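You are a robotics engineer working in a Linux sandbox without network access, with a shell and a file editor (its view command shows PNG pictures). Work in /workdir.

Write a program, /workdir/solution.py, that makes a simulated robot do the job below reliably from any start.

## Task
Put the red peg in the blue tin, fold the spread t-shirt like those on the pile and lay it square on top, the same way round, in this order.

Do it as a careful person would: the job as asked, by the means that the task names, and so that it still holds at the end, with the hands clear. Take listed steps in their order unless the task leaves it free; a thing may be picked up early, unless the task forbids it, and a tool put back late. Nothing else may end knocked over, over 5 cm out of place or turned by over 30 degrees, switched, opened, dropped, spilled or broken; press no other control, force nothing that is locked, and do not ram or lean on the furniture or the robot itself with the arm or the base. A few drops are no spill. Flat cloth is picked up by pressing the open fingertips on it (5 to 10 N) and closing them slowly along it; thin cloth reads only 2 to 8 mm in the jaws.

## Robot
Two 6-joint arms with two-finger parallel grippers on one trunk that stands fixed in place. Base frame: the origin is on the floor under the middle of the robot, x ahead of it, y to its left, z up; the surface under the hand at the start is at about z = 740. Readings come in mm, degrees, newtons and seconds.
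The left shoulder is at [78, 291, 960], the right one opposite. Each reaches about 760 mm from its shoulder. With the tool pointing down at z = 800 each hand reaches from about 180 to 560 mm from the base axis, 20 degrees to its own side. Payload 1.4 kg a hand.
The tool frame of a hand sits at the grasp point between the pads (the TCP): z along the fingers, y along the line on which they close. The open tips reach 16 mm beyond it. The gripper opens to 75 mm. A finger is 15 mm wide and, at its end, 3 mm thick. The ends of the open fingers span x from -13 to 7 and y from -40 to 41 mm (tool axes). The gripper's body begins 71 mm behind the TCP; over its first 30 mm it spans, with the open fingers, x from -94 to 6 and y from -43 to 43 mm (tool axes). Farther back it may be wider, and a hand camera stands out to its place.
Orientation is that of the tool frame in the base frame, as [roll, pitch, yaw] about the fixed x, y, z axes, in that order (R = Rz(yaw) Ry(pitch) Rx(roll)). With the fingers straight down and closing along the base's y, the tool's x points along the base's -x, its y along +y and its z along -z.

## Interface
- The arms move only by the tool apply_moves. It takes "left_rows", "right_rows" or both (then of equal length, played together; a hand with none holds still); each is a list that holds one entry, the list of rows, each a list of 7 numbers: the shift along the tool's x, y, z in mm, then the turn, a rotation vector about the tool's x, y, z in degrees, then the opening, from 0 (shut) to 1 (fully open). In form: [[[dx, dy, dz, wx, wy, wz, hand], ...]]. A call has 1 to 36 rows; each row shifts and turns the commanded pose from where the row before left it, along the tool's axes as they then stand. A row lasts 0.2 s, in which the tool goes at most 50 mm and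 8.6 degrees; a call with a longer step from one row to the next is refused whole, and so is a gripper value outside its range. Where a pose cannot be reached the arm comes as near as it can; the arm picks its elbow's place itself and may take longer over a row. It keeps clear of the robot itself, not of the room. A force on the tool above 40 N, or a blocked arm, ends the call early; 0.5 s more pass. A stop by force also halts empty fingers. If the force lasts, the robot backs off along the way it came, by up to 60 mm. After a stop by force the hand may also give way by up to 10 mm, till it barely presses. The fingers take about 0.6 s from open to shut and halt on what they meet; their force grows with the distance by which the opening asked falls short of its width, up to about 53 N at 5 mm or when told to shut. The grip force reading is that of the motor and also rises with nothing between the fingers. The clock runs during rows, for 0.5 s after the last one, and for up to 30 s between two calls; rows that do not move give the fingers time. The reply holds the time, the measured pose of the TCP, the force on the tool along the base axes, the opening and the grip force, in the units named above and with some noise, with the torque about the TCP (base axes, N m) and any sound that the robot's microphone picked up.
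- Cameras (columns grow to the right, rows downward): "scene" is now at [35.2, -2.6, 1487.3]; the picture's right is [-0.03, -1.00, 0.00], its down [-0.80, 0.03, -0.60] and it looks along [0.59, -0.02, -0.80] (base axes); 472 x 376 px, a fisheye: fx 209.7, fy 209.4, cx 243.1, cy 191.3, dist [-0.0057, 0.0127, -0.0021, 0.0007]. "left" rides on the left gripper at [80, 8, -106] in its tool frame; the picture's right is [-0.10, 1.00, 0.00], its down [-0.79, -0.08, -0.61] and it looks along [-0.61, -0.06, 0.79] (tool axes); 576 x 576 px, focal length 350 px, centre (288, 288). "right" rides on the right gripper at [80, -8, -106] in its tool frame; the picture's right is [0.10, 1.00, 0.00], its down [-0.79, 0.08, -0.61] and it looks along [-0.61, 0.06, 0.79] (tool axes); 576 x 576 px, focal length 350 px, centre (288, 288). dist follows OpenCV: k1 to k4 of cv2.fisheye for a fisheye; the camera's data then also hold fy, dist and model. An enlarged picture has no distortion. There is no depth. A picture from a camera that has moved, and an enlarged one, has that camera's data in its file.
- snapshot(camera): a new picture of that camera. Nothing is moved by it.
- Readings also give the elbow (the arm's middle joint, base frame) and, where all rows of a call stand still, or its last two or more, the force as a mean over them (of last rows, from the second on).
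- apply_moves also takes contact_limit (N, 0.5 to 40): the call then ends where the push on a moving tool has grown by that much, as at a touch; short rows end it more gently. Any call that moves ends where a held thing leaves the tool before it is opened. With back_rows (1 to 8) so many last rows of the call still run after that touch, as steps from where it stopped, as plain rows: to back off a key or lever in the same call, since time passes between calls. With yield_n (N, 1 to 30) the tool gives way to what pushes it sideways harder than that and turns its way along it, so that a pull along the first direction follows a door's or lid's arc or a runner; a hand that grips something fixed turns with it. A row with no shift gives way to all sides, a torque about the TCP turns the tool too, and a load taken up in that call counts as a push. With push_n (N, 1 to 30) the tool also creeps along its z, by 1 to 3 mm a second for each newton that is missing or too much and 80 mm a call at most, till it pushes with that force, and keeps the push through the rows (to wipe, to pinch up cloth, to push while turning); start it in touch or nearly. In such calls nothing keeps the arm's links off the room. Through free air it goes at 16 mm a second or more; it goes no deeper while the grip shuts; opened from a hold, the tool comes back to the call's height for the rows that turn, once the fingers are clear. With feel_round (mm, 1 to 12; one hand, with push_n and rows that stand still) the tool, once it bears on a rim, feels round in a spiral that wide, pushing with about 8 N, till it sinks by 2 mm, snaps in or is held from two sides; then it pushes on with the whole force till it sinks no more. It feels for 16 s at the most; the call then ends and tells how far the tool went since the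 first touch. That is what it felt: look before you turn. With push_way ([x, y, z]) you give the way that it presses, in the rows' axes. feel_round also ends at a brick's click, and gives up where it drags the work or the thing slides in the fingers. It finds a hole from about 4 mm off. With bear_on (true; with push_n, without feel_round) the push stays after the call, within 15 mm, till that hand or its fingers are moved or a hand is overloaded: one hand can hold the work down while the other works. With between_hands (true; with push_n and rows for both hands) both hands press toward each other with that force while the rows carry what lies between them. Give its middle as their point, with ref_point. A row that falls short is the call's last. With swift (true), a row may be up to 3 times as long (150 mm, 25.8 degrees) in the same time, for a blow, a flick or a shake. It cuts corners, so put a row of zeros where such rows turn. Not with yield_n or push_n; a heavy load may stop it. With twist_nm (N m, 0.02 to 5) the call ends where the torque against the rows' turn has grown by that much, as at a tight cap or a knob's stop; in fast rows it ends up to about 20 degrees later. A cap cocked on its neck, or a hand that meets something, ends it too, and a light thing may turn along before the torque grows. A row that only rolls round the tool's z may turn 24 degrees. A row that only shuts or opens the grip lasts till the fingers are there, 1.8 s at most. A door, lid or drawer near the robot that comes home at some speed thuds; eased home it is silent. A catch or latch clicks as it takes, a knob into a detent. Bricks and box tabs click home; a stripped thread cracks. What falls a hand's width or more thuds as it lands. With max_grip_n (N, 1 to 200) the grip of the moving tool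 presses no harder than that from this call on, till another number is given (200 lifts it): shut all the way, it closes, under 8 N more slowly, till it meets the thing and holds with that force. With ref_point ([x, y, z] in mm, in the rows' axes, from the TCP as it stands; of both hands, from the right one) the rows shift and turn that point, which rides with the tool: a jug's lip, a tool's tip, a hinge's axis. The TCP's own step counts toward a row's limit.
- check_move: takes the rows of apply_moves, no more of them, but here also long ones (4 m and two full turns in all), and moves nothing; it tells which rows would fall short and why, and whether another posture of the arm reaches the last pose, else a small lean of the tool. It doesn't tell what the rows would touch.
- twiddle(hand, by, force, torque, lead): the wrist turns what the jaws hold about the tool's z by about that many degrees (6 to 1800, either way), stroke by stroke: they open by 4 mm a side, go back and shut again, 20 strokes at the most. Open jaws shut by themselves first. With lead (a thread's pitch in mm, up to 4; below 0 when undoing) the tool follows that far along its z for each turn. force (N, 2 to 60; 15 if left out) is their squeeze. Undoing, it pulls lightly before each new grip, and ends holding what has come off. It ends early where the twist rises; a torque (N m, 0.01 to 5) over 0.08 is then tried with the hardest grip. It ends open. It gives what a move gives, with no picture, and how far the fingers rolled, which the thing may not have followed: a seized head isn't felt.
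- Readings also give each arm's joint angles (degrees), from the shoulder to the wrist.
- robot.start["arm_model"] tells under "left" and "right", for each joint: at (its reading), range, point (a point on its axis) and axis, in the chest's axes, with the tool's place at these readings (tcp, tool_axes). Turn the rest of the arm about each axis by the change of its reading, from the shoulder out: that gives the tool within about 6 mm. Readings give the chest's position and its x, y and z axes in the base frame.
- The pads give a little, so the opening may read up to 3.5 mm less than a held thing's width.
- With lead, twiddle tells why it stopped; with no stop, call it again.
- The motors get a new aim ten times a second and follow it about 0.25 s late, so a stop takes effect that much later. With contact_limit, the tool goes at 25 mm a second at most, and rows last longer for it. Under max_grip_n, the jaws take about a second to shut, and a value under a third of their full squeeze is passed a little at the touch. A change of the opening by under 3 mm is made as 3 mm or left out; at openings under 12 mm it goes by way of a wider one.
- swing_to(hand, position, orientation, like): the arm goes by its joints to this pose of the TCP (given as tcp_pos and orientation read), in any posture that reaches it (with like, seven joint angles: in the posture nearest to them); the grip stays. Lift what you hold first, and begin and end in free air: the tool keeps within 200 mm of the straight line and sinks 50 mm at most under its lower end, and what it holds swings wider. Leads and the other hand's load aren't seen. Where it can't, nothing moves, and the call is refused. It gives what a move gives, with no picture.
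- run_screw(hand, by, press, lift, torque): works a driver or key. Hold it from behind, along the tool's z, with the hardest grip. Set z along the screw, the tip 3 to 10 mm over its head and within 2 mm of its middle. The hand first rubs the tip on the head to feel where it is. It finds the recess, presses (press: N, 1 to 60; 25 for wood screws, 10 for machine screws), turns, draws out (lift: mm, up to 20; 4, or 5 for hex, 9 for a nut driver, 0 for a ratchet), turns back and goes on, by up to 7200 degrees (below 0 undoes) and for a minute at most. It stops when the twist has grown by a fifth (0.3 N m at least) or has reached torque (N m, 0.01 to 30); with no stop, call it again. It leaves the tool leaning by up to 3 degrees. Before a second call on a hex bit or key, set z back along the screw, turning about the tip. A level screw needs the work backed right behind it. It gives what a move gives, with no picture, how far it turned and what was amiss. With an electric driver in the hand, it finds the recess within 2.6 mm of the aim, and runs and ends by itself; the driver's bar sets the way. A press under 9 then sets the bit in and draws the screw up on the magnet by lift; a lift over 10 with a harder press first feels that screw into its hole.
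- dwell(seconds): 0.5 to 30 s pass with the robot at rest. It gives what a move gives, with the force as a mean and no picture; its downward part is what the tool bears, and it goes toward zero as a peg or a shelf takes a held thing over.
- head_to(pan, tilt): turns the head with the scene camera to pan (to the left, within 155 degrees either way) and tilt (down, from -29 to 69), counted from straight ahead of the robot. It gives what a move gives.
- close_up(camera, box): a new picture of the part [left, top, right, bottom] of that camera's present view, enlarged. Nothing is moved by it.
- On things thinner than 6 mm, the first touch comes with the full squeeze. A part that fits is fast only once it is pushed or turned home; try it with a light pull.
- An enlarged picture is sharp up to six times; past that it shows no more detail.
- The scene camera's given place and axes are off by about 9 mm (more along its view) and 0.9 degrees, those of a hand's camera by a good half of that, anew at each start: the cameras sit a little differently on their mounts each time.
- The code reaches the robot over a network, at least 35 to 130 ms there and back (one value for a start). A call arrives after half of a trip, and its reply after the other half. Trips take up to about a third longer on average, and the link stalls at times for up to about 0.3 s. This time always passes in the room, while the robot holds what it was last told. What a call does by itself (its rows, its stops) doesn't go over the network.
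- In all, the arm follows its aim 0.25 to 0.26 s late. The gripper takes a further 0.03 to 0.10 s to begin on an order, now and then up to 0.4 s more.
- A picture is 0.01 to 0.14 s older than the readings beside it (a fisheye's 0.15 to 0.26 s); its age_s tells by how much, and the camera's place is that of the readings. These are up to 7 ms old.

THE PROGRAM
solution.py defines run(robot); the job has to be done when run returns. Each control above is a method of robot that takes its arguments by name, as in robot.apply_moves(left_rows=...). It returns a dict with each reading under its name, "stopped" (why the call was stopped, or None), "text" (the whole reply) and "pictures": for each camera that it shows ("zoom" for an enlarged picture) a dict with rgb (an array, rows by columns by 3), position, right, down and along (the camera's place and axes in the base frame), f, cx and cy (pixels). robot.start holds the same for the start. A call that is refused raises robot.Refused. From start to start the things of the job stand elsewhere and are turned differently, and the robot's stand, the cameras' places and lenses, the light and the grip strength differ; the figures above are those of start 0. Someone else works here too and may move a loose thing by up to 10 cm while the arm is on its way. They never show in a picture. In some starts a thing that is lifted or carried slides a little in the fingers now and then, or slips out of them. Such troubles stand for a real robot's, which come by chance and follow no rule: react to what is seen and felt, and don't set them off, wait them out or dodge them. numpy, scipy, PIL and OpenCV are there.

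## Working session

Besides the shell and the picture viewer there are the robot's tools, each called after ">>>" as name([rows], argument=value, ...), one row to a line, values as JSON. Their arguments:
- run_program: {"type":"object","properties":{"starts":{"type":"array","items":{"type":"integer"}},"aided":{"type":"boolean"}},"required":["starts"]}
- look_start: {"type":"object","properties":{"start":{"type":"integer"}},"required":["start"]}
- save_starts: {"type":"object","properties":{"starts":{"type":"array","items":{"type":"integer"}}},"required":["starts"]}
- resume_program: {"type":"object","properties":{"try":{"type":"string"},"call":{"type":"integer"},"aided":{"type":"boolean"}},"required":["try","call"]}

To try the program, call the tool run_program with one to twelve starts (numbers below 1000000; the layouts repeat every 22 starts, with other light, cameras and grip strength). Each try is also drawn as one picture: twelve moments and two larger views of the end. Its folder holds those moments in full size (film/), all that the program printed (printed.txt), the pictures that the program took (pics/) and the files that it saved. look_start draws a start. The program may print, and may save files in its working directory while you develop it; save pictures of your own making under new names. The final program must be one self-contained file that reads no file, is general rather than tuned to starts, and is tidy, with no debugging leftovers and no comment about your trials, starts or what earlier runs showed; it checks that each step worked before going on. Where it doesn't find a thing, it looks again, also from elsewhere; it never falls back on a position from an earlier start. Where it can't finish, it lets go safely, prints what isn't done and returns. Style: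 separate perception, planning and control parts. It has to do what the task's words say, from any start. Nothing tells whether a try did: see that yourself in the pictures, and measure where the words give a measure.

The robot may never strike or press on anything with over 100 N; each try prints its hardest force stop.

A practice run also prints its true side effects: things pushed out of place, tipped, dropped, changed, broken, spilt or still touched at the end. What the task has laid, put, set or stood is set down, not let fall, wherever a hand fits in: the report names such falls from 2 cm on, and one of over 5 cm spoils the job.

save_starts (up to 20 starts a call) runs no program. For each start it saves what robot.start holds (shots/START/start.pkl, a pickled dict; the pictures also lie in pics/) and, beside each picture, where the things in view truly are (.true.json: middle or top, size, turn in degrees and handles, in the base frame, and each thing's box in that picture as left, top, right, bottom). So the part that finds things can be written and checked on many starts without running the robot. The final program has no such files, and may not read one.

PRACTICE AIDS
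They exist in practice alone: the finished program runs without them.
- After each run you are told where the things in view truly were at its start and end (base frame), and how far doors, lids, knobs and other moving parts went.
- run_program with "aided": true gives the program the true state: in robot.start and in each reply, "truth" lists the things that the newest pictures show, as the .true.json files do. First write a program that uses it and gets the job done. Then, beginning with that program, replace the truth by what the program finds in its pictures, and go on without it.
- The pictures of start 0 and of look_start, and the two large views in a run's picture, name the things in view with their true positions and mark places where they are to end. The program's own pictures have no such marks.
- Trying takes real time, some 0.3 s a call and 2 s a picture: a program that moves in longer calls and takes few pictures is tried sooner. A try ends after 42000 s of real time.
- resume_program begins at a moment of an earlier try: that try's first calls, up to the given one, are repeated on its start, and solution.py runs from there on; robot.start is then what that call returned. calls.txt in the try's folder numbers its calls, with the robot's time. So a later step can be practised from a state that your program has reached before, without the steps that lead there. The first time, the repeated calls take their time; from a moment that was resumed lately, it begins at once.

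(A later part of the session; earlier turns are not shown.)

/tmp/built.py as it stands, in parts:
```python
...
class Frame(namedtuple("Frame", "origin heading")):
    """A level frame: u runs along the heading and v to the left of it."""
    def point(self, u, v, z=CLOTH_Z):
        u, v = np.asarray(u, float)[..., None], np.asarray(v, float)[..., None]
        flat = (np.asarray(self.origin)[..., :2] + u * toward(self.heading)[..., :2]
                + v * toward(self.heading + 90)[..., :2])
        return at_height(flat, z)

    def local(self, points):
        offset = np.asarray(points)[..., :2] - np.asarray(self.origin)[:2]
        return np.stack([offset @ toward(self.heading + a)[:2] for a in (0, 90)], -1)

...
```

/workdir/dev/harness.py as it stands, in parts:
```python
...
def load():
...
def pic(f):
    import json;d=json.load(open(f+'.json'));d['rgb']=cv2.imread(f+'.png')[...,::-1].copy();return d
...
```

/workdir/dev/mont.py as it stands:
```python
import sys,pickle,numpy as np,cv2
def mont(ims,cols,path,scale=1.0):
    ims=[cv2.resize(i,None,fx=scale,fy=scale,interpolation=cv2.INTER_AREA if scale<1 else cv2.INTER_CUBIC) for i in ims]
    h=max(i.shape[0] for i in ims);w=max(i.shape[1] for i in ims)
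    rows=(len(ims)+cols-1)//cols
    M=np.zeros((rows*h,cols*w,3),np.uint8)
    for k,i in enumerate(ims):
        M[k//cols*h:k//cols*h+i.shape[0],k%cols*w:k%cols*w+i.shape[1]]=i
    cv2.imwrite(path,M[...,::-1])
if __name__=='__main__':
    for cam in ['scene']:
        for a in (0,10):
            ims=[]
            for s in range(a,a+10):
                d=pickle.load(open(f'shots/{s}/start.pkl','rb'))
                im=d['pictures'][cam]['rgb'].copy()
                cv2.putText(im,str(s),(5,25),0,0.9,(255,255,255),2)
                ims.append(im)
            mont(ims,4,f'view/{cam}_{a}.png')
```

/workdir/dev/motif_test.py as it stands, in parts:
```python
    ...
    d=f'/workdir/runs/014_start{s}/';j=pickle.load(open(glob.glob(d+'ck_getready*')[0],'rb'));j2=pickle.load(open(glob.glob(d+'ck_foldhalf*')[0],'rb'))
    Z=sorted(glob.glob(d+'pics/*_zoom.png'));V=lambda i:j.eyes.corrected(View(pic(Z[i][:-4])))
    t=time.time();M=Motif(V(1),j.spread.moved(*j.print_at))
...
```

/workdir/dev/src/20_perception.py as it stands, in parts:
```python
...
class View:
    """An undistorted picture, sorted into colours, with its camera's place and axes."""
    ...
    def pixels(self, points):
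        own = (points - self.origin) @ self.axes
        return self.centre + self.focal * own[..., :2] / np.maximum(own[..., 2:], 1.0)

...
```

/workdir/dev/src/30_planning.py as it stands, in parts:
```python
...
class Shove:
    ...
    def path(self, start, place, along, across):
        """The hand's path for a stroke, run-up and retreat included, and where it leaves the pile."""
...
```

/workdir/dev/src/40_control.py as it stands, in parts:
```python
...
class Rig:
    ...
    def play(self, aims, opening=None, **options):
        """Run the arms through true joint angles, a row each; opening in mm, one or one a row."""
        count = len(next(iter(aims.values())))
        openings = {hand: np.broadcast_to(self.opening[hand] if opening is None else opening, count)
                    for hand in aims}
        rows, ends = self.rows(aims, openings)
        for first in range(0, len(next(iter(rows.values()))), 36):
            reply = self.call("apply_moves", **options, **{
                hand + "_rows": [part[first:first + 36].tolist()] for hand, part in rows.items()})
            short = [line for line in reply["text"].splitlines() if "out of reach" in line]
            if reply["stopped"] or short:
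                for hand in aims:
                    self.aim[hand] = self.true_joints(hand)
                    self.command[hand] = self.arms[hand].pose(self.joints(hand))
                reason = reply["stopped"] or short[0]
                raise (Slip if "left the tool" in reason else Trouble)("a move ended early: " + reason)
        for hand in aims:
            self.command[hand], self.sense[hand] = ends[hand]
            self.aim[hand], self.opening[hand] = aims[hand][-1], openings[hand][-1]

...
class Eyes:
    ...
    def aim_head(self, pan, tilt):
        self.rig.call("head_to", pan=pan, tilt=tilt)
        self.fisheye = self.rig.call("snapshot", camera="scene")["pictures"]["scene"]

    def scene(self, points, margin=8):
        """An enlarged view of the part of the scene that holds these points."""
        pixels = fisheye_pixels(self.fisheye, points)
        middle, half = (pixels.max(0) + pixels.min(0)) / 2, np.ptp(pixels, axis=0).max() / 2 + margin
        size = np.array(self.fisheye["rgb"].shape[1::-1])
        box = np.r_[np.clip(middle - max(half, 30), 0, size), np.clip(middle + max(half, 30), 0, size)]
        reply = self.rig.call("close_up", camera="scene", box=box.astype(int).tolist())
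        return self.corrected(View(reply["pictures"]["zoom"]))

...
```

View /workdir/runs/037_start465/film.png

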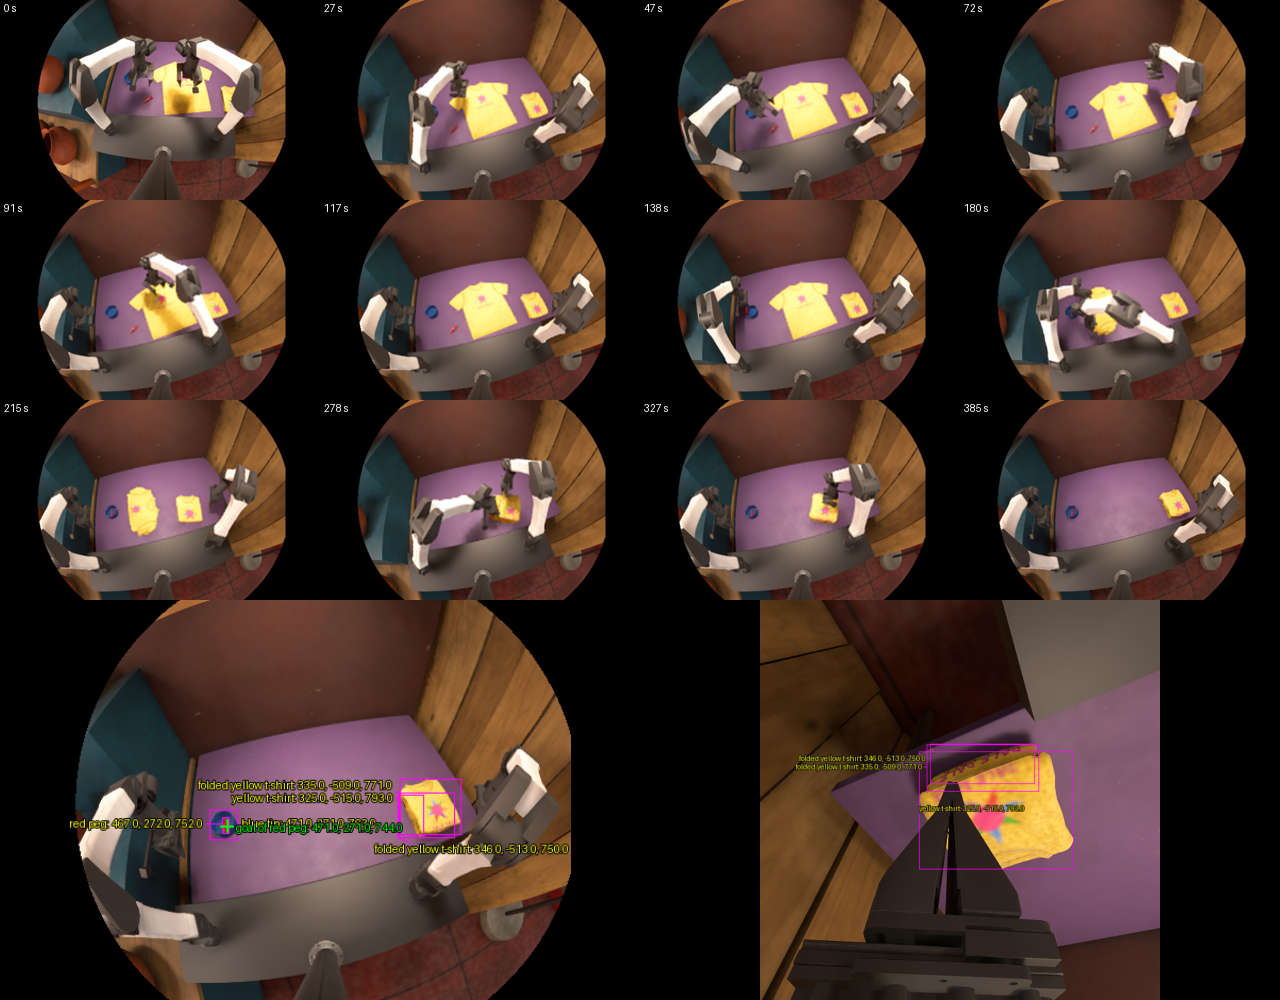

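```bash
cd /workdir; awk '{printf "%s:%s:%s  ", $1,$2,$4} END{print ""}' runs/037_start465/calls.txt | sed 's/apply_moves/m/g; s/close_up/Z/g; s/snapshot/S/g' | fold -w 220; grep -c swing_to runs/037_*/calls.txt; cat runs/037_start465/pics/267_zoom.json; ls runs/037_start465/pics | grep png | tr '\n' ' '; cat dev/show.py
```

```text
1:1.3:head_to  2:1.4:S  3:2.6:swing_to  4:4.4:swing_to  5:4.5:Z  6:4.6:Z  7:4.8:S  8:11.4:m  9:12.5:dwell  10:12.6:S  11:14.4:m  12:15.5:dwell  13:15.6:S  14:18.9:m  15:20.0:dwell  16:20.1:S  17:22.3:m  18:23.4:dwell  19
:23.5:S  20:27.4:m  21:28.5:dwell  22:28.6:S  23:31.3:m  24:32.3:dwell  25:32.4:S  26:36.0:m  27:37.1:dwell  28:37.2:S  29:39.7:m  30:40.8:dwell  31:40.9:S  32:43.1:m  33:44.2:dwell  34:44.2:S  35:46.6:m  36:47.7:dwell  
37:47.8:S  38:49.6:m  39:50.7:dwell  40:50.8:S  41:52.8:m  42:53.9:dwell  43:54.0:S  44:58.1:m  45:58.2:S  46:65.6:m  47:66.7:dwell  48:66.8:S  49:70.6:m  50:71.7:dwell  51:71.7:S  52:74.3:m  53:75.4:dwell  54:75.5:S  55
:77.5:m  56:78.6:dwell  57:78.7:S  58:82.1:m  59:83.2:dwell  60:83.2:S  61:85.2:m  62:86.3:dwell  63:86.4:S  64:90.5:m  65:91.6:dwell  66:91.7:S  67:95.9:m  68:97.0:dwell  69:97.1:S  70:100.1:m  71:101.2:dwell  72:101.2:
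S  73:103.5:m  74:104.5:dwell  75:104.6:S  76:107.2:m  77:108.3:dwell  78:108.4:S  79:111.0:m  80:112.1:dwell  81:112.2:S  82:117.0:m  83:117.8:Z  84:119.6:m  85:120.7:dwell  86:120.8:S  87:122.6:m  88:123.8:m  89:123.8:
Z  90:124.8:m  91:124.9:Z  92:127.3:m  93:127.4:S  94:128.8:m  95:128.9:S  96:129.9:m  97:131.3:m  98:134.5:m  99:135.4:m  100:136.3:m  101:138.3:m  102:138.4:S  103:139.4:m  104:139.5:S  105:140.5:m  106:141.9:m  107:14
2.9:m  108:144.1:m  109:145.1:m  110:145.2:S  111:147.2:m  112:147.2:Z  113:147.4:Z  114:147.5:Z  115:159.3:m  116:163.1:m  117:164.1:m  118:164.9:m  119:165.0:Z  120:166.3:m  121:169.2:m  122:175.8:m  123:177.4:m  124:1
80.4:m  125:181.6:m  126:182.8:m  127:189.0:m  128:189.1:Z  129:189.2:Z  130:192.7:m  131:194.3:m  132:198.1:m  133:199.3:m  134:201.2:m  135:201.3:Z  136:203.6:m  137:205.2:m  138:209.4:m  139:210.6:m  140:212.4:m  141:
212.5:Z  142:215.0:m  143:216.6:m  144:219.2:m  145:220.6:m  146:222.4:m  147:222.5:Z  148:222.6:Z  149:222.8:Z  150:222.9:Z  151:228.9:m  152:233.9:m  153:235.0:m  154:235.8:m  155:236.6:m  156:237.5:m  157:237.6:Z  158
:238.9:m  159:248.0:m  160:255.4:m  161:256.6:m  162:258.0:m  163:260.2:m  164:262.7:m  165:263.9:m  166:264.0:Z  167:270.0:m  168:271.2:m  169:272.4:m  170:273.6:m  171:275.9:m  172:278.3:m  173:279.5:m  174:279.6:Z  17
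5:285.4:m  176:286.9:m  177:288.2:m  178:289.5:m  179:291.5:m  180:293.9:m  181:295.1:m  182:295.2:Z  183:296.4:m  184:297.6:m  185:302.1:m  186:304.4:m  187:305.6:m  188:306.8:m  189:310.4:m  190:313.6:m  191:315.0:m  1
92:316.2:m  193:317.7:m  194:319.1:m  195:320.3:m  196:321.7:m  197:323.1:m  198:324.3:m  199:325.9:m  200:327.2:m  201:328.4:m  202:333.4:m  203:333.5:Z  204:333.6:Z  205:337.6:m  206:339.1:m  207:343.4:m  208:344.6:m  
209:348.1:m  210:348.2:Z  211:351.7:m  212:353.3:m  213:357.1:m  214:358.6:m  215:361.5:m  216:361.6:Z  217:364.7:m  218:366.6:m  219:367.8:m  220:368.8:m  221:369.6:swing_to  222:372.6:m  223:373.4:swing_to  224:373.4:Z
  225:376.5:m  226:378.1:m  227:380.7:m  228:382.1:m  229:384.7:m  230:384.8:Z  
runs/037_start462/calls.txt:2
runs/037_start463/calls.txt:2
runs/037_start464/calls.txt:2
runs/037_start465/calls.txt:4
runs/037_start466/calls.txt:2
runs/037_start467/calls.txt:2
runs/037_start468/calls.txt:2
runs/037_start469/calls.txt:2
runs/037_start470/calls.txt:2
runs/037_start471/calls.txt:2
runs/037_start472/calls.txt:2
runs/037_start473/calls.txt:2
{"position": [27.1, -19.5, 1481.1], "right": [-0.2577, -0.9662, 0.0], "down": [-0.8196, 0.2186, -0.5296], "along": [0.5117, -0.1365, -0.8483], "f": 605.5, "cx": -122.9, "cy": 169.4, "age_s": 0.201}000_left.png 000_right.png 000_scene.png 002_scene.png 005_zoom.png 006_zoom.png 007_left.png 011_left.png 014_left.png 018_left.png 021_left.png 025_left.png 028_left.png 032_left.png 036_left.png 039_left.png 043_left.png 046_left.png 050_left.png 053_right.png 057_right.png 061_right.png 064_right.png 068_right.png 072_right.png 075_right.png 079_right.png 083_right.png 087_right.png 090_right.png 094_right.png 097_right.png 100_zoom.png 103_right.png 107_zoom.png 109_zoom.png 111_left.png 113_left.png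 122_left.png 124_left.png 130_left.png 133_zoom.png 134_zoom.png 135_zoom.png 141_zoom.png 152_zoom.png 153_zoom.png 160_zoom.png 167_zoom.png 174_zoom.png 175_zoom.png 176_zoom.png 177_zoom.png 185_zoom.png 196_zoom.png 205_zoom.png 214_zoom.png 237_zoom.png 238_zoom.png 245_zoom.png 251_zoom.png 260_zoom.png 267_zoom.png import sys,cv2
sys.path.insert(0,'/workdir/dev')
from mont import mont
cols=int(sys.argv[1]);scale=float(sys.argv[2])
ims=[]
import os
for p in filter(os.path.exists,sys.argv[3:]):
    im=cv2.imread(p)[...,::-1].copy()
    cv2.putText(im,p.split('/')[-1][:-4],(4,18),0,0.55,(255,255,255),2)
    ims.append(im)
mont(ims,cols,'/workdir/view/m.png',scale)
```

```bash
cd /workdir; cat > dev/endview.py <<'E'
"""top-down views of the last scene picture of unaided runs, with the true top pile shirt (cyan), from a pasted end truth"""
import sys,glob,re,json,numpy as np,cv2
sys.path.insert(0,'/workdir/dev')
from harness import *
from mont import mont
m=load();ims=[]
for line in open(sys.argv[2]):
    s,px,py,yaw,mx,my,nx,ny=map(float,line.split());d='/workdir/runs/%s_start%d/'%(sys.argv[1],s)
    G=m.Frame(np.array([px,py]),yaw+90);print(int(s),'middle',G.local(np.array([mx,my])).round(),'neck',G.local(np.array([nx,ny])).round())
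    zs=sorted(glob.glob(d+'pics/*_zoom.png'));p=pic(zs[-1][:-4]);v=m.View(p)
    U,V=np.meshgrid(np.arange(170,-170,-1.),np.arange(150,-150,-1.),indexing='ij')
    uv=np.float32(v.pixels(G.point(U,V,800))-.5);rgb=cv2.remap(p['rgb'],uv[...,0],uv[...,1],cv2.INTER_LINEAR)
    cv2.rectangle(rgb,(150-94,170-114),(150+94,170+114),(0,255,255));cv2.putText(rgb,str(int(s)),(4,18),0,.6,(255,255,255),2);ims.append(rgb)
mont(ims,4,'/workdir/view/m.png',1.0)
E
cat > /tmp/t037.txt <<'E'
462 410 -516 -94 396 -516 516 -516
463 475 -558 -71 465 -561 570 -517
464 460 -499 -112 450 -496 560 -533
465 335 -509 -90 325 -515 438 -515
466 474 -552 -97 467 -548 583 -556
467 461 -556 -103 442 -558 557 -581
468 402 -422 -96 386 -427 497 -437
469 378 -518 -99 361 -525 477 -540
470 486 -541 -116 467 -542 569 -587
471 410 -395 -76 406 -399 518 -367
472 472 -477 -74 465 -485 568 -440
473 466 -584 -113 457 -582 570 -622
E
python3 dev/endview.py 037 /tmp/t037.txt
```

```text
462 middle [-14.  -1.] neck [106.   7.]
463 middle [-10.   0.] neck [103.   8.]
464 middle [-10.  -1.] neck [105.   6.]
465 middle [-10.  -6.] neck [103.  -6.]
466 middle [-7.  3.] neck [109.   9.]
467 middle [-18.  -6.] neck [99. -3.]
468 middle [-15.  -7.] neck [96. -5.]
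469 middle [-16. -10.] neck [101.  -6.]
470 middle [-17.  -9.] neck [95. -5.]
471 middle [-5. -3.] neck [112.   1.]
472 middle [-9. -6.] neck [102.   9.]
473 middle [-9. -2.] neck [111.   6.]
```

View /workdir/view/m.png

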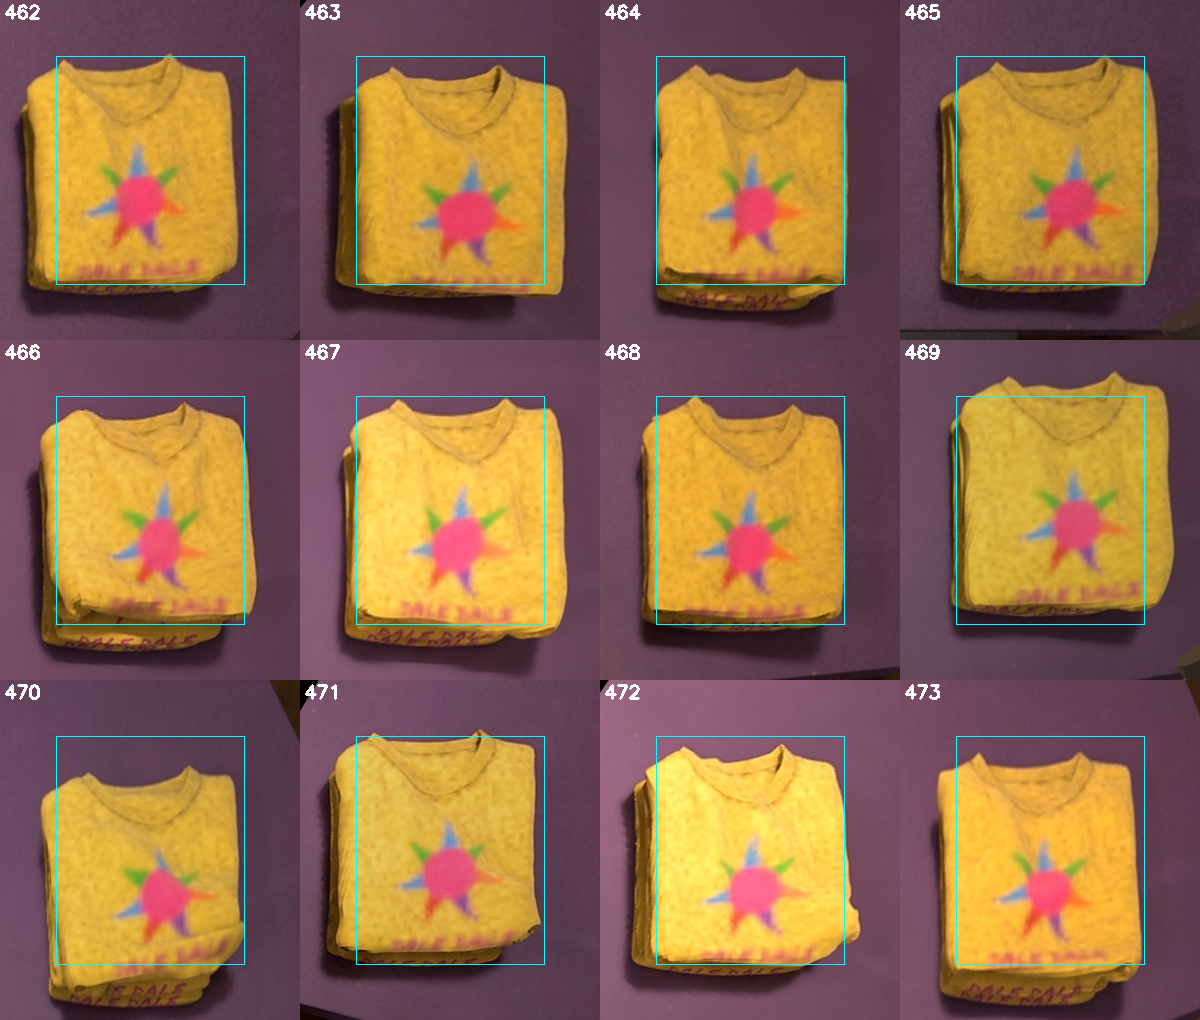

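```bash
cd /workdir; for s in 470 471 472; do awk '{printf "%s:%s  ", $1,$4} END{print ""}' runs/037_start$s/calls.txt | sed 's/apply_moves/m/g; s/close_up/Z/g; s/snapshot/S/g' | cut -c650- | tr -s ' ' | fold -w 220; ls runs/037_start$s/pics | grep zoom.png | tr '\n' ' '; echo; done; python3 dev/show.py 4 0.55 $(ls runs/037_start470/pics/*_zoom.png | tail -14)
```

```text
 91:Z 92:m 93:S 94:m 95:S 96:m 97:m 98:m 99:m 100:m 101:m 102:m 103:S 104:m 105:S 106:m 107:m 108:m 109:m 110:m 111:m 112:S 113:m 114:Z 115:Z 116:Z 117:m 118:m 119:m 120:m 121:m 122:m 123:Z 124:m 125:m 126:m 127:m 128:m 
129:m 130:m 131:m 132:Z 133:Z 134:m 135:m 136:m 137:m 138:m 139:Z 140:m 141:m 142:m 143:m 144:m 145:Z 146:m 147:m 148:m 149:m 150:m 151:Z 152:m 153:m 154:m 155:m 156:m 157:Z 158:Z 159:Z 160:Z 161:m 162:m 163:m 164:m 165:
m 166:m 167:Z 168:m 169:m 170:m 171:m 172:m 173:m 174:m 175:m 176:m 177:Z 178:m 179:m 180:m 181:m 182:m 183:m 184:m 185:Z 186:m 187:m 188:m 189:m 190:m 191:m 192:m 193:Z 194:m 195:m 196:m 197:m 198:m 199:m 200:m 201:Z 20
2:m 203:m 204:m 205:m 206:m 207:m 208:m 209:m 210:m 211:m 212:m 213:m 214:m 215:m 216:m 217:m 218:m 219:m 220:m 221:m 222:m 223:m 224:m 225:m 226:m 227:m 228:m 229:Z 230:Z 231:m 232:m 233:m 234:m 235:m 236:Z 237:m 238:m 
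239:m 240:m 241:m 242:Z 243:m 244:m 245:m 246:m 247:m 248:Z 249:m 250:m 251:m 252:m 253:m 254:Z 
005_zoom.png 006_zoom.png 101_zoom.png 108_zoom.png 110_zoom.png 136_zoom.png 137_zoom.png 138_zoom.png 146_zoom.png 158_zoom.png 159_zoom.png 166_zoom.png 173_zoom.png 180_zoom.png 187_zoom.png 188_zoom.png 189_zoom.png 190_zoom.png 198_zoom.png 209_zoom.png 218_zoom.png 227_zoom.png 236_zoom.png 267_zoom.png 268_zoom.png 275_zoom.png 281_zoom.png 288_zoom.png 294_zoom.png 
 91:Z 92:m 93:S 94:m 95:S 96:m 97:m 98:m 99:m 100:m 101:m 102:m 103:m 104:m 105:S 106:m 107:S 108:m 109:m 110:m 111:m 112:m 113:S 114:m 115:Z 116:Z 117:Z 118:m 119:m 120:m 121:m 122:m 123:Z 124:m 125:m 126:m 127:m 128:m 
129:m 130:m 131:m 132:Z 133:Z 134:m 135:m 136:m 137:m 138:m 139:Z 140:m 141:m 142:m 143:m 144:m 145:Z 146:Z 147:Z 148:Z 149:m 150:m 151:m 152:m 153:m 154:Z 155:m 156:m 157:m 158:m 159:m 160:m 161:m 162:m 163:Z 164:m 165:
m 166:m 167:m 168:m 169:m 170:m 171:m 172:m 173:m 174:m 175:m 176:m 177:m 178:m 179:m 180:m 181:m 182:m 183:m 184:Z 185:Z 186:m 187:m 188:m 189:m 190:m 191:Z 192:m 193:m 194:m 195:m 196:m 197:Z 
005_zoom.png 006_zoom.png 100_zoom.png 107_zoom.png 109_zoom.png 136_zoom.png 137_zoom.png 138_zoom.png 145_zoom.png 156_zoom.png 157_zoom.png 164_zoom.png 171_zoom.png 172_zoom.png 173_zoom.png 174_zoom.png 181_zoom.png 192_zoom.png 215_zoom.png 216_zoom.png 223_zoom.png 230_zoom.png 
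 91:Z 92:m 93:S 94:m 95:S 96:m 97:m 98:m 99:m 100:m 101:m 102:m 103:S 104:m 105:S 106:m 107:m 108:m 109:m 110:m 111:S 112:m 113:Z 114:Z 115:Z 116:m 117:m 118:m 119:m 120:Z 121:m 122:m 123:m 124:m 125:m 126:m 127:m 128:m 
129:Z 130:Z 131:m 132:m 133:m 134:m 135:m 136:Z 137:m 138:m 139:m 140:m 141:m 142:Z 143:m 144:m 145:m 146:m 147:m 148:Z 149:Z 150:Z 151:Z 152:m 153:m 154:m 155:m 156:m 157:m 158:Z 159:m 160:m 161:m 162:m 163:m 164:m 165:
m 166:m 167:m 168:Z 169:m 170:m 171:m 172:m 173:m 174:m 175:m 176:Z 177:m 178:m 179:m 180:m 181:m 182:m 183:m 184:m 185:m 186:m 187:m 188:m 189:m 190:m 191:m 192:m 193:m 194:m 195:m 196:m 197:Z 198:Z 199:m 200:m 201:m 20
2:m 203:m 204:Z 205:m 206:m 207:m 208:m 209:m 210:Z 211:m 212:m 213:m 214:m 215:m 216:Z 
005_zoom.png 006_zoom.png 100_zoom.png 108_zoom.png 110_zoom.png 135_zoom.png 136_zoom.png 137_zoom.png 143_zoom.png 154_zoom.png 155_zoom.png 162_zoom.png 169_zoom.png 176_zoom.png 177_zoom.png 178_zoom.png 179_zoom.png 187_zoom.png 199_zoom.png 208_zoom.png 232_zoom.png 233_zoom.png 239_zoom.png 246_zoom.png 253_zoom.png 
```

View /workdir/view/m.png

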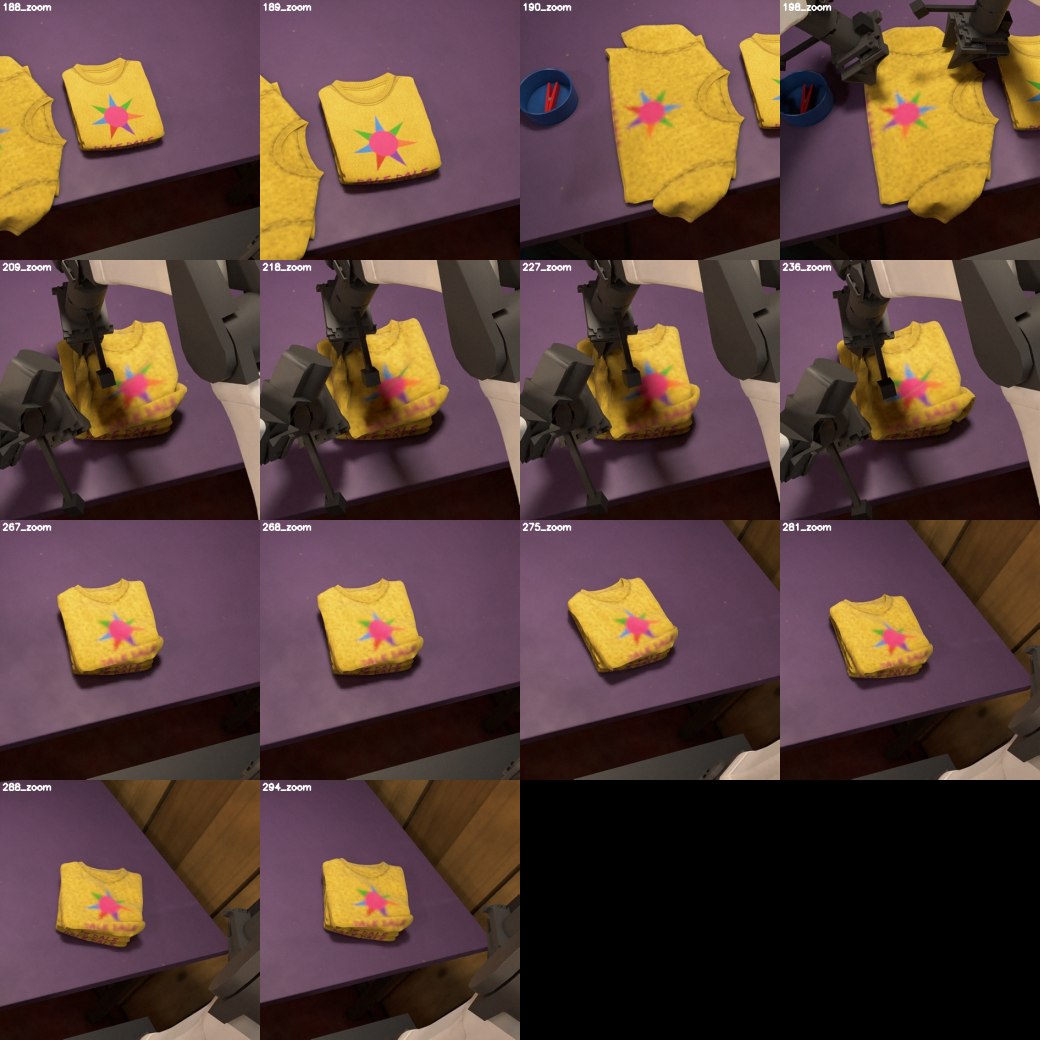

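```bash
cd /workdir; python3 - <<'E'
import cv2,sys,numpy as np
sys.path.insert(0,'dev')
from mont import mont
ims=[]
for f,box in (('470/pics/209',(.15,.15,.85,.85)),('470/pics/236',(.15,.15,.85,.85)),('470/pics/267',(.15,.15,.7,.7)),('471/pics/192',(.15,.15,.85,.85)),('471/pics/215',(.15,.15,.7,.7)),('472/pics/199',(.15,.15,.85,.85)),('472/pics/208',(.15,.15,.85,.85)),('472/pics/232',(.15,.15,.7,.7)),('468/pics/'+sorted(__import__('glob').glob('runs/037_start468/pics/*_zoom.png'))[-5].split('/')[-1][:3],(.15,.15,.85,.85))):
    im=cv2.imread('runs/037_start%s_zoom.png'%f)[...,::-1];h,w=im.shape[:2]
    im=cv2.resize(im[int(box[1]*h):int(box[3]*h),int(box[0]*w):int(box[2]*w)],(420,420),interpolation=cv2.INTER_CUBIC);cv2.putText(im,f,(4,18),0,.6,(255,255,255),2);ims.append(im)
mont(ims,3,'view/m.png',1.)
E
ls runs/037_start470/film
```

```text
00_0s.png
01_24s.png
02_48s.png
03_67s.png
04_94s.png
05_122s.png
06_152s.png
07_202s.png
08_251s.png
09_303s.png
10_374s.png
11_462s.png
```

View /workdir/view/m.png

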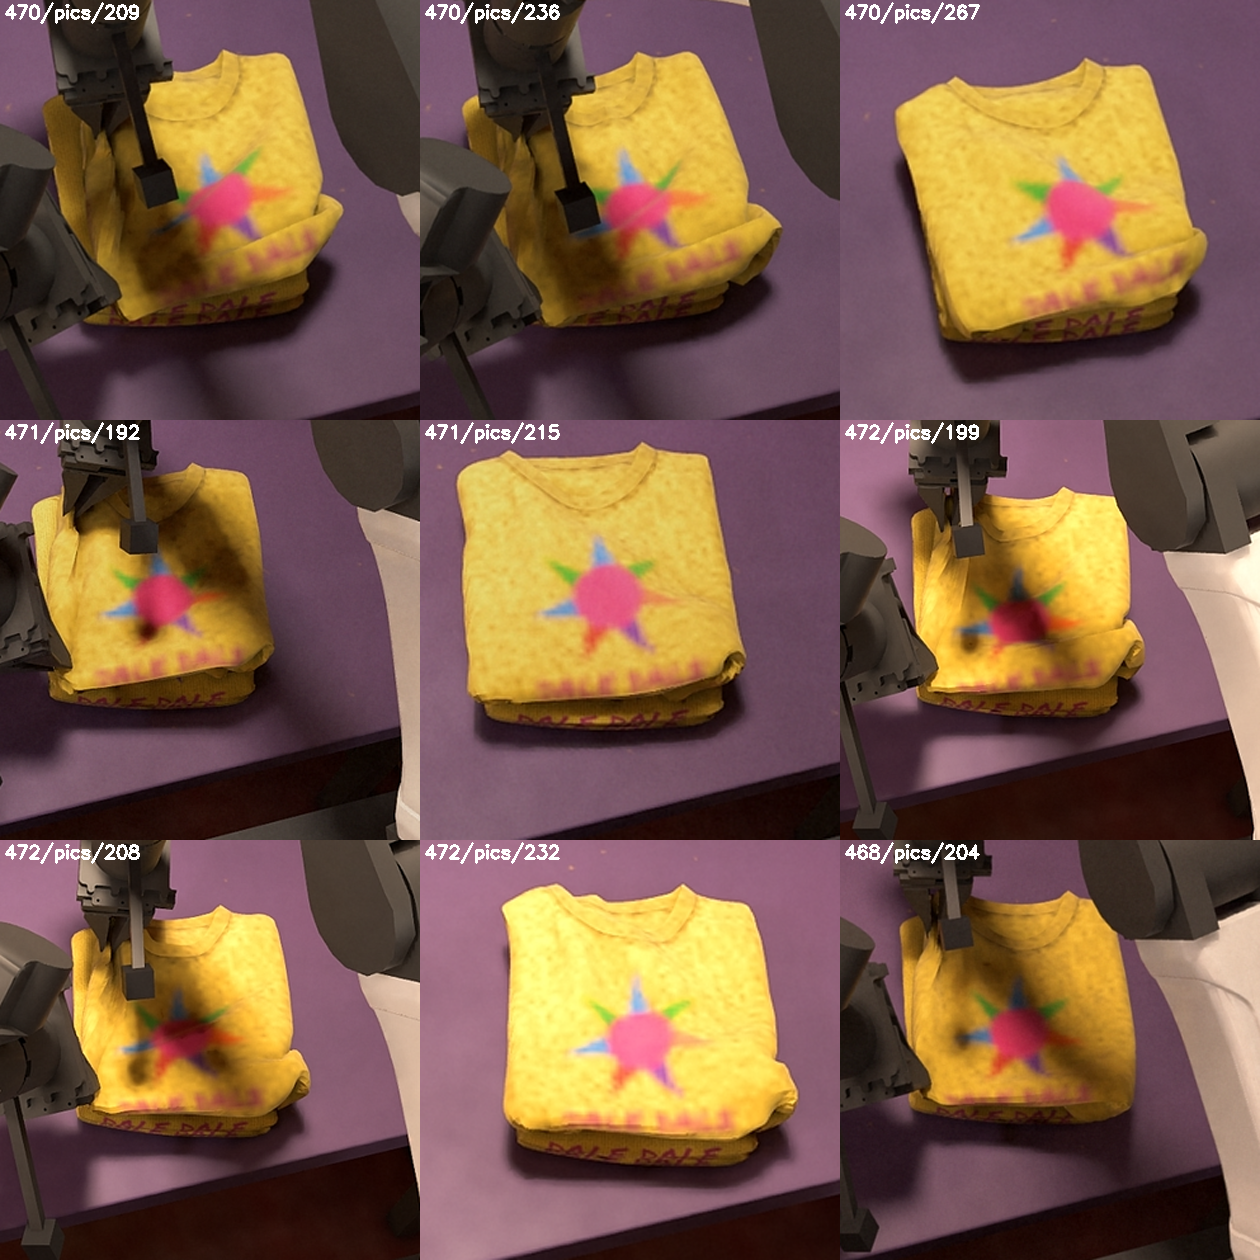

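```bash
cd /workdir; cat dev/relay.py; echo ------; cat dev/rep4.py; echo ------; cat dev/rep5.py; echo -----; for n in 030 031 032 033 034 035; do d=$(ls -d runs/${n}_* | head -1); echo "== $n: $(ls -d runs/${n}_* | wc -l)"; tail -n +3 $d/solution.py | head -12; done
```

```text
"""lay the side fold several times without letting go, with pictures"""
from harness import *
def relay(robot,variants,watch=(0,),release=True,deeper=0):
    m=load();job,_=begin(m,robot);rig=job.rig;UP=m.UP
    def grab(view,P):
        uv=np.float32(view.pixels(P)-.5);return cv2.remap(m.LAST,uv[...,0],uv[...,1],1)[...,::-1].copy()
    try:
        job.track_pile(job.pile.frame);length,print_at=job.find_doubled();top=job.pile.top
        def plan(v):
            old={k:getattr(m.SideFold,k) for k in v}
            for k in v: setattr(m.SideFold,k,v[k])
            f=m.SideFold(job.arms,job.shirt,length,job.pile.width+6).plan(job.doubled,target,top)
            for k in v: setattr(m.SideFold,k,old[k])
            return f
        target=job.pile.frame.moved((job.pile.length-length)/2+5);F=job.pile.frame.moved(job.pile.length/2)
        def look(name):
            V,H=np.meshgrid(np.arange(150,-150,-1.3),np.arange(300,-50,-1.3));P=target.point(0*V,V,top+H)
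            view=job.eyes.scene(np.r_[P[::40,::40].reshape(-1,3),m.slab_corners(job.pile)],6);a=grab(view,P)
            b=grab(job.eyes.hand('left'),P)
            for im in (a,b):
                for v in (-94.5,94.5): cv2.drawMarker(im,(int((150-v)/1.3),int(300/1.3)),(255,255,0),0,14)
            cv2.imwrite(name+'.png',np.r_[a,b[60:]])
        fold=plan(variants[0]);job.hands.hover(fold.paths,fold.opening);job.hands.pinch(fold.paths,fold.opening,deeper)
        follow=rig.follow;last=None
        for k,v in enumerate(variants):
            fold=plan(v);n=[0];s0=fold.stops[0]
            if k:
                rig.follow({h:m.part(p,np.s_[-2:ls0-2:-1]) for h,p in last.items()})
                P={h:m.part(p,np.s_[s0-4:]) for h,p in fold.paths.items()};stops=fold.stops-s0+4
            else: P,stops=fold.paths,fold.stops
            if k in watch:
                def f(*a,**kw): follow(*a,**kw);n[0]+=1;look('lay%d_%d'%(k,n[0]))
                rig.follow=f
            job.hands.carry(P,stops);rig.follow=follow;last,ls0=fold.paths,s0
            m.peek(job,F,True,160,.9,'held%d'%k,top+22,job.pile)
            if 'truth' in rig.reading: m.true_packet(job)
        if release:
            job.hands.let_go(fold.away);job.hands.park();m.peek(job,F,True,160,.9,'packet',top+22,job.pile)
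            if 'truth' in rig.reading: m.true_packet(job)
    except Exception as e:
        m.note(traceback.format_exc());print('FAILED',repr(e)[:300])
------
import sys;sys.path.insert(0,'/workdir/dev')
from harness import *
import re
m=load();R=[]
for d in sorted(sum([glob.glob('/workdir/runs/%s_*'%a) for a in sys.argv[1:]],[])):
    n=int(d.split('start')[1]);raw=open(d+'/log.txt').read().splitlines();k=[i for i,l in enumerate(raw) if ' bare' in l]
    if not k: continue
    raw=raw[k[-1]:];tt=lambda l:float(l.split()[0][2:]);num=lambda l:[float(x) for x in re.findall(r'-?\d+\.?\d*',l.split(' ',2)[-1])]
    C=[l for l in raw if 'carried' in l][:6];E=[num(l) for l in raw if ' edge' in l];T=[num(l) for l in raw if 'TRUE' in l]
    if len(C)<6 or len(E[0])<6: continue
    j=pickle.load(open(glob.glob(d+'/ck_fetchpile*')[0],'rb'));K=np.loadtxt(d+'/track.txt')
    def pose(h,t):
        r=K[(K[:,0]==(h=='left'))&(abs(K[:,1]-t)<.05)][0];a=j.arms[h];return a.pose(r[8:14]+a.error(r[8:14]))
    t0=tt([l for l in raw if 'pinched' in l][0]);out=[]
    for h in m.HANDS:
        A=[]
        for t in [t0]+[tt(l) for l in C]:
            line=m.unit(pose('right',t).tip-pose('left',t).tip);x=line@pose(h,t).axes
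            A.append((np.degrees(np.arctan2(x[2],abs(x[0]))),np.degrees(np.arcsin(x[1]))))
        A=np.array(A);out+=[A[0,0],*(A[[1,4,6],0]-A[0,0]),*(A[[1,4],1]-A[0,1])]
    dist=np.linalg.norm(pose('right',t0).tip-pose('left',t0).tip);t=tt(C[2])
    c=np.array([num(l) for l in C])
    R.append((n%22,n,E[0][2]-E[0][0],np.mean([e[2]-e[0] for e in E[:-2]]),T[0][2],np.mean([x[2] for x in T[:-2]]),(c[1:,0]-c[1:,4]).mean(),np.linalg.norm(pose('right',t).tip-pose('left',t).tip)-dist,*out))
print('lay n spread1 spreadM NRu1 NRuM tension stretch | left: pitch d1 d4 d6 yaw1 yaw4 | right same')
for r in sorted(R,key=lambda r:r[3]): print(' '.join('%4.0f'%x for x in r))
A=np.array(R);np.set_printoptions(precision=2,suppress=True,linewidth=200);print(np.corrcoef(A.T)[[2,3,4,5],6:])
------
import sys,glob,re,numpy as np,collections,subprocess
G=collections.defaultdict(list);files=[]
for d in sorted(glob.glob('/workdir/runs/%s_*'%sys.argv[1])):
    L=[l.split(' ',2)[-1].strip() for l in open(d+'/log.txt')];num=lambda l:[float(x) for x in re.findall(r'-?\d+\.?\d*',l)]
    out=[];order=[]
    for i,l in enumerate(L):
        if l.startswith('was') and L[i-3].startswith('carried'):
            c,e,t=num(L[i-3]),num(L[i-2]),num(L[i-1]);e=e+[np.nan]*(6-len(e))
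            r=[c[0]-c[4],e[2]-e[0],e[5]-e[3],e[1],e[4],*t[2:6],t[0],t[18]];k=l[4:]+('1' if not out else '');G[k].append(r);order.append(k)
            out.append('%s[t%d s%d NR%d,%d]'%(''.join(w[0] for w in k.split()),r[0],r[1],r[5],r[6]))
    print(d[-3:],*out,*[l[:60] for l in L if l.startswith(('TROUBLE','SLIP'))])
    H=sorted(glob.glob(d+'/held*.png'))[:len(order)];files+=[H[order.index(k)] for k in sorted(order)]
print('tension spreadN spreadF eN eF NRu NRv FRu FRv neck top');np.set_printoptions(precision=0,suppress=True,linewidth=200)
for k in sorted(G): print('%-10s'%k,np.nanmean(G[k],0),np.nanstd(G[k],0))
subprocess.run(['python3','/workdir/dev/show.py',str(2*len(G)),'0.5']+files)
-----
== 030: 0
== 031: 0
== 032: 12
def run(robot):
    m=load();n=start_number()
    if n%4==1:      # practise the second attempt at the side pinch
        class Once(dict):
            left={'left','right'} if n%8==1 else {'left'}
            def __getitem__(s,k):
                if k in s.left: s.left.discard(k);return 99
                return dict.__getitem__(s,k)
        m.ALL_LAYERS=Once(m.ALL_LAYERS)
    over=m.Job.overhanging;plan=m.SideFold.plan;leads=[65,35]
    def overhanging(s,bare):
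        over(s,bare)
== 033: 12
def run(robot):
    m=load();n=start_number()
    if n%4==1:      # practise the second attempt at the side pinch
        class Once(dict):
            left={'left','right'} if n%8==1 else {'left'}
            def __getitem__(s,k):
                if k in s.left: s.left.discard(k);return 99
                return dict.__getitem__(s,k)
        m.ALL_LAYERS=Once(m.ALL_LAYERS)
    over=m.Job.overhanging;plan=m.SideFold.plan
    lays=[(65,-20),(85,-30),(65,-20)] if n%2==0 else [(50,-14),(65,-28),(50,-14)]
    now=[lays.pop(0)]
== 034: 12
def run(robot):
    steps(load(),robot,ALL)
== 035: 12
def run(robot):
    m=load();n=start_number()
    errors=m.Job.fold_errors;plan=m.SideFold.plan;laying=m.SideFold.laying
    lays=['base','drag','ease','drag ease','base'] if n%2 else ['base','ease','drag ease','drag','base']
    st=dict(now=lays.pop(0),relief=None)
    def fold_errors(s,bare):
        errors(s,bare);m.note('was',st['now'])
        if st['relief'] is None:
            r=s.rig;line=m.unit(r.pose('right').tip-r.pose('left').tip)
            t=line@(r.pose('left').tip-r.aimed('left').tip-r.pose('right').tip+r.aimed('right').tip);st['relief']=max(t-2,6);m.note('tension',t)
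        if not lays: return {}
        st['now']=lays.pop(0);return {'left':np.array([99,99])}ls: cannot access 'runs/030_*': No such file or directory
ls: cannot access 'runs/030_*': No such file or directory
tail: cannot open '/solution.py' for reading: No such file or directory
ls: cannot access 'runs/031_*': No such file or directory
ls: cannot access 'runs/031_*': No such file or directory
tail: cannot open '/solution.py' for reading: No such file or directory
```

```bash
cd /workdir; python3 dev/show.py 2 1.3 runs/037_start470/film/09_303s.png runs/037_start470/film/10_374s.png; grep -E "pinched|carried|pressed" runs/036_start426/log.txt | cut -c1-150 | tail -22
```

```text
t=192.8 w=532 carried {l:([-4.7 -1.1  0.5] 2.20) r:([ 2.8  0.  -0.8] 3.0)}
t=196.0 w=580 carried {l:([-4.3  0.7  3.8] 2.20) r:([ 3.1 -4.8  0.3] 3.0)}
t=263.1 w=705 pressed {l:([ 0.8 -2.4 11.6] 8.6) r:([ 0.7  6.6 17.9] 6.2)}
t=271.9 w=865 pinched {l:([ 2.7 -5.   1.2] 4.1) r:([-1.4  4.5  4.3] 7.4)}
t=280.6 w=1012 carried {l:([12.1  1.6 -3.2] 3.3) r:([-8.8  1.9 -5. ] 4.8)}
t=281.9 w=1037 carried {l:([  7.9  -2.  -12.1] 3.3) r:([-10.    5.3   1.7] 4.8)}
t=283.5 w=1068 carried {l:([ 7.1 -2.  -2.8] 3.3) r:([-12.6   4.    0.2] 4.8)}
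t=286.0 w=1122 carried {l:([ 9.8  4.4 -4.5] 3.3) r:([-10.2   0.5   0.9] 4.8)}
t=288.5 w=1178 carried {l:([ 5.5 -2.8  5.4] 3.3) r:([-10.7   1.5   0.5] 4.8)}
t=289.9 w=1225 carried {l:([  8.4 -10.1  15.5] 3.3) r:([-10.2  -4.8   6.1] 4.8)}
t=298.4 w=1466 carried {l:([8.9 0.1 1.3] 3.3) r:([-10.3   3.6  -4.8] 4.4)}
t=299.8 w=1493 carried {l:([  7.2   0.2 -13.3] 3.3) r:([-9.5  1.8  4.6] 4.4)}
t=301.9 w=1532 carried {l:([10.2  0.5 -1.2] 3.3) r:([-9.  -0.4 -2.4] 4.4)}
t=303.9 w=1572 carried {l:([  8.4   4.2 -10. ] 3.3) r:([-10.4   1.2  -1.7] 4.4)}
t=306.5 w=1632 carried {l:([ 6.3 -2.3  6.3] 3.3) r:([-9.   2.4  4.5] 4.4)}
t=308.0 w=1662 carried {l:([ 8.6 -8.6 13.6] 3.3) r:([-9.7 -4.9  4. ] 4.4)}
t=316.8 w=1935 carried {l:([ 7.4  6.  -6. ] 3.3) r:([-9.7  3.6 -4. ] 4.4)}
t=318.0 w=1978 carried {l:([ 8.6 -2.4 -5.4] 3.3) r:([-9.6 -0.2  2.1] 4.4)}
t=320.0 w=2038 carried {l:([ 9.5  0.3 -3.6] 3.3) r:([-9.5  0.9 -3.2] 4.4)}
t=322.5 w=2120 carried {l:([ 9.5  1.5 -2.4] 3.0) r:([-8.5 -1.5  1.6] 4.4)}
t=324.9 w=2202 carried {l:([4.3 0.1 2.7] 3.0) r:([-9.7  6.1  0.3] 4.4)}
t=326.6 w=2263 carried {l:([  7.7 -11.7  15.5] 3.0) r:([-9.2 -5.1  5.1] 4.4)}
```

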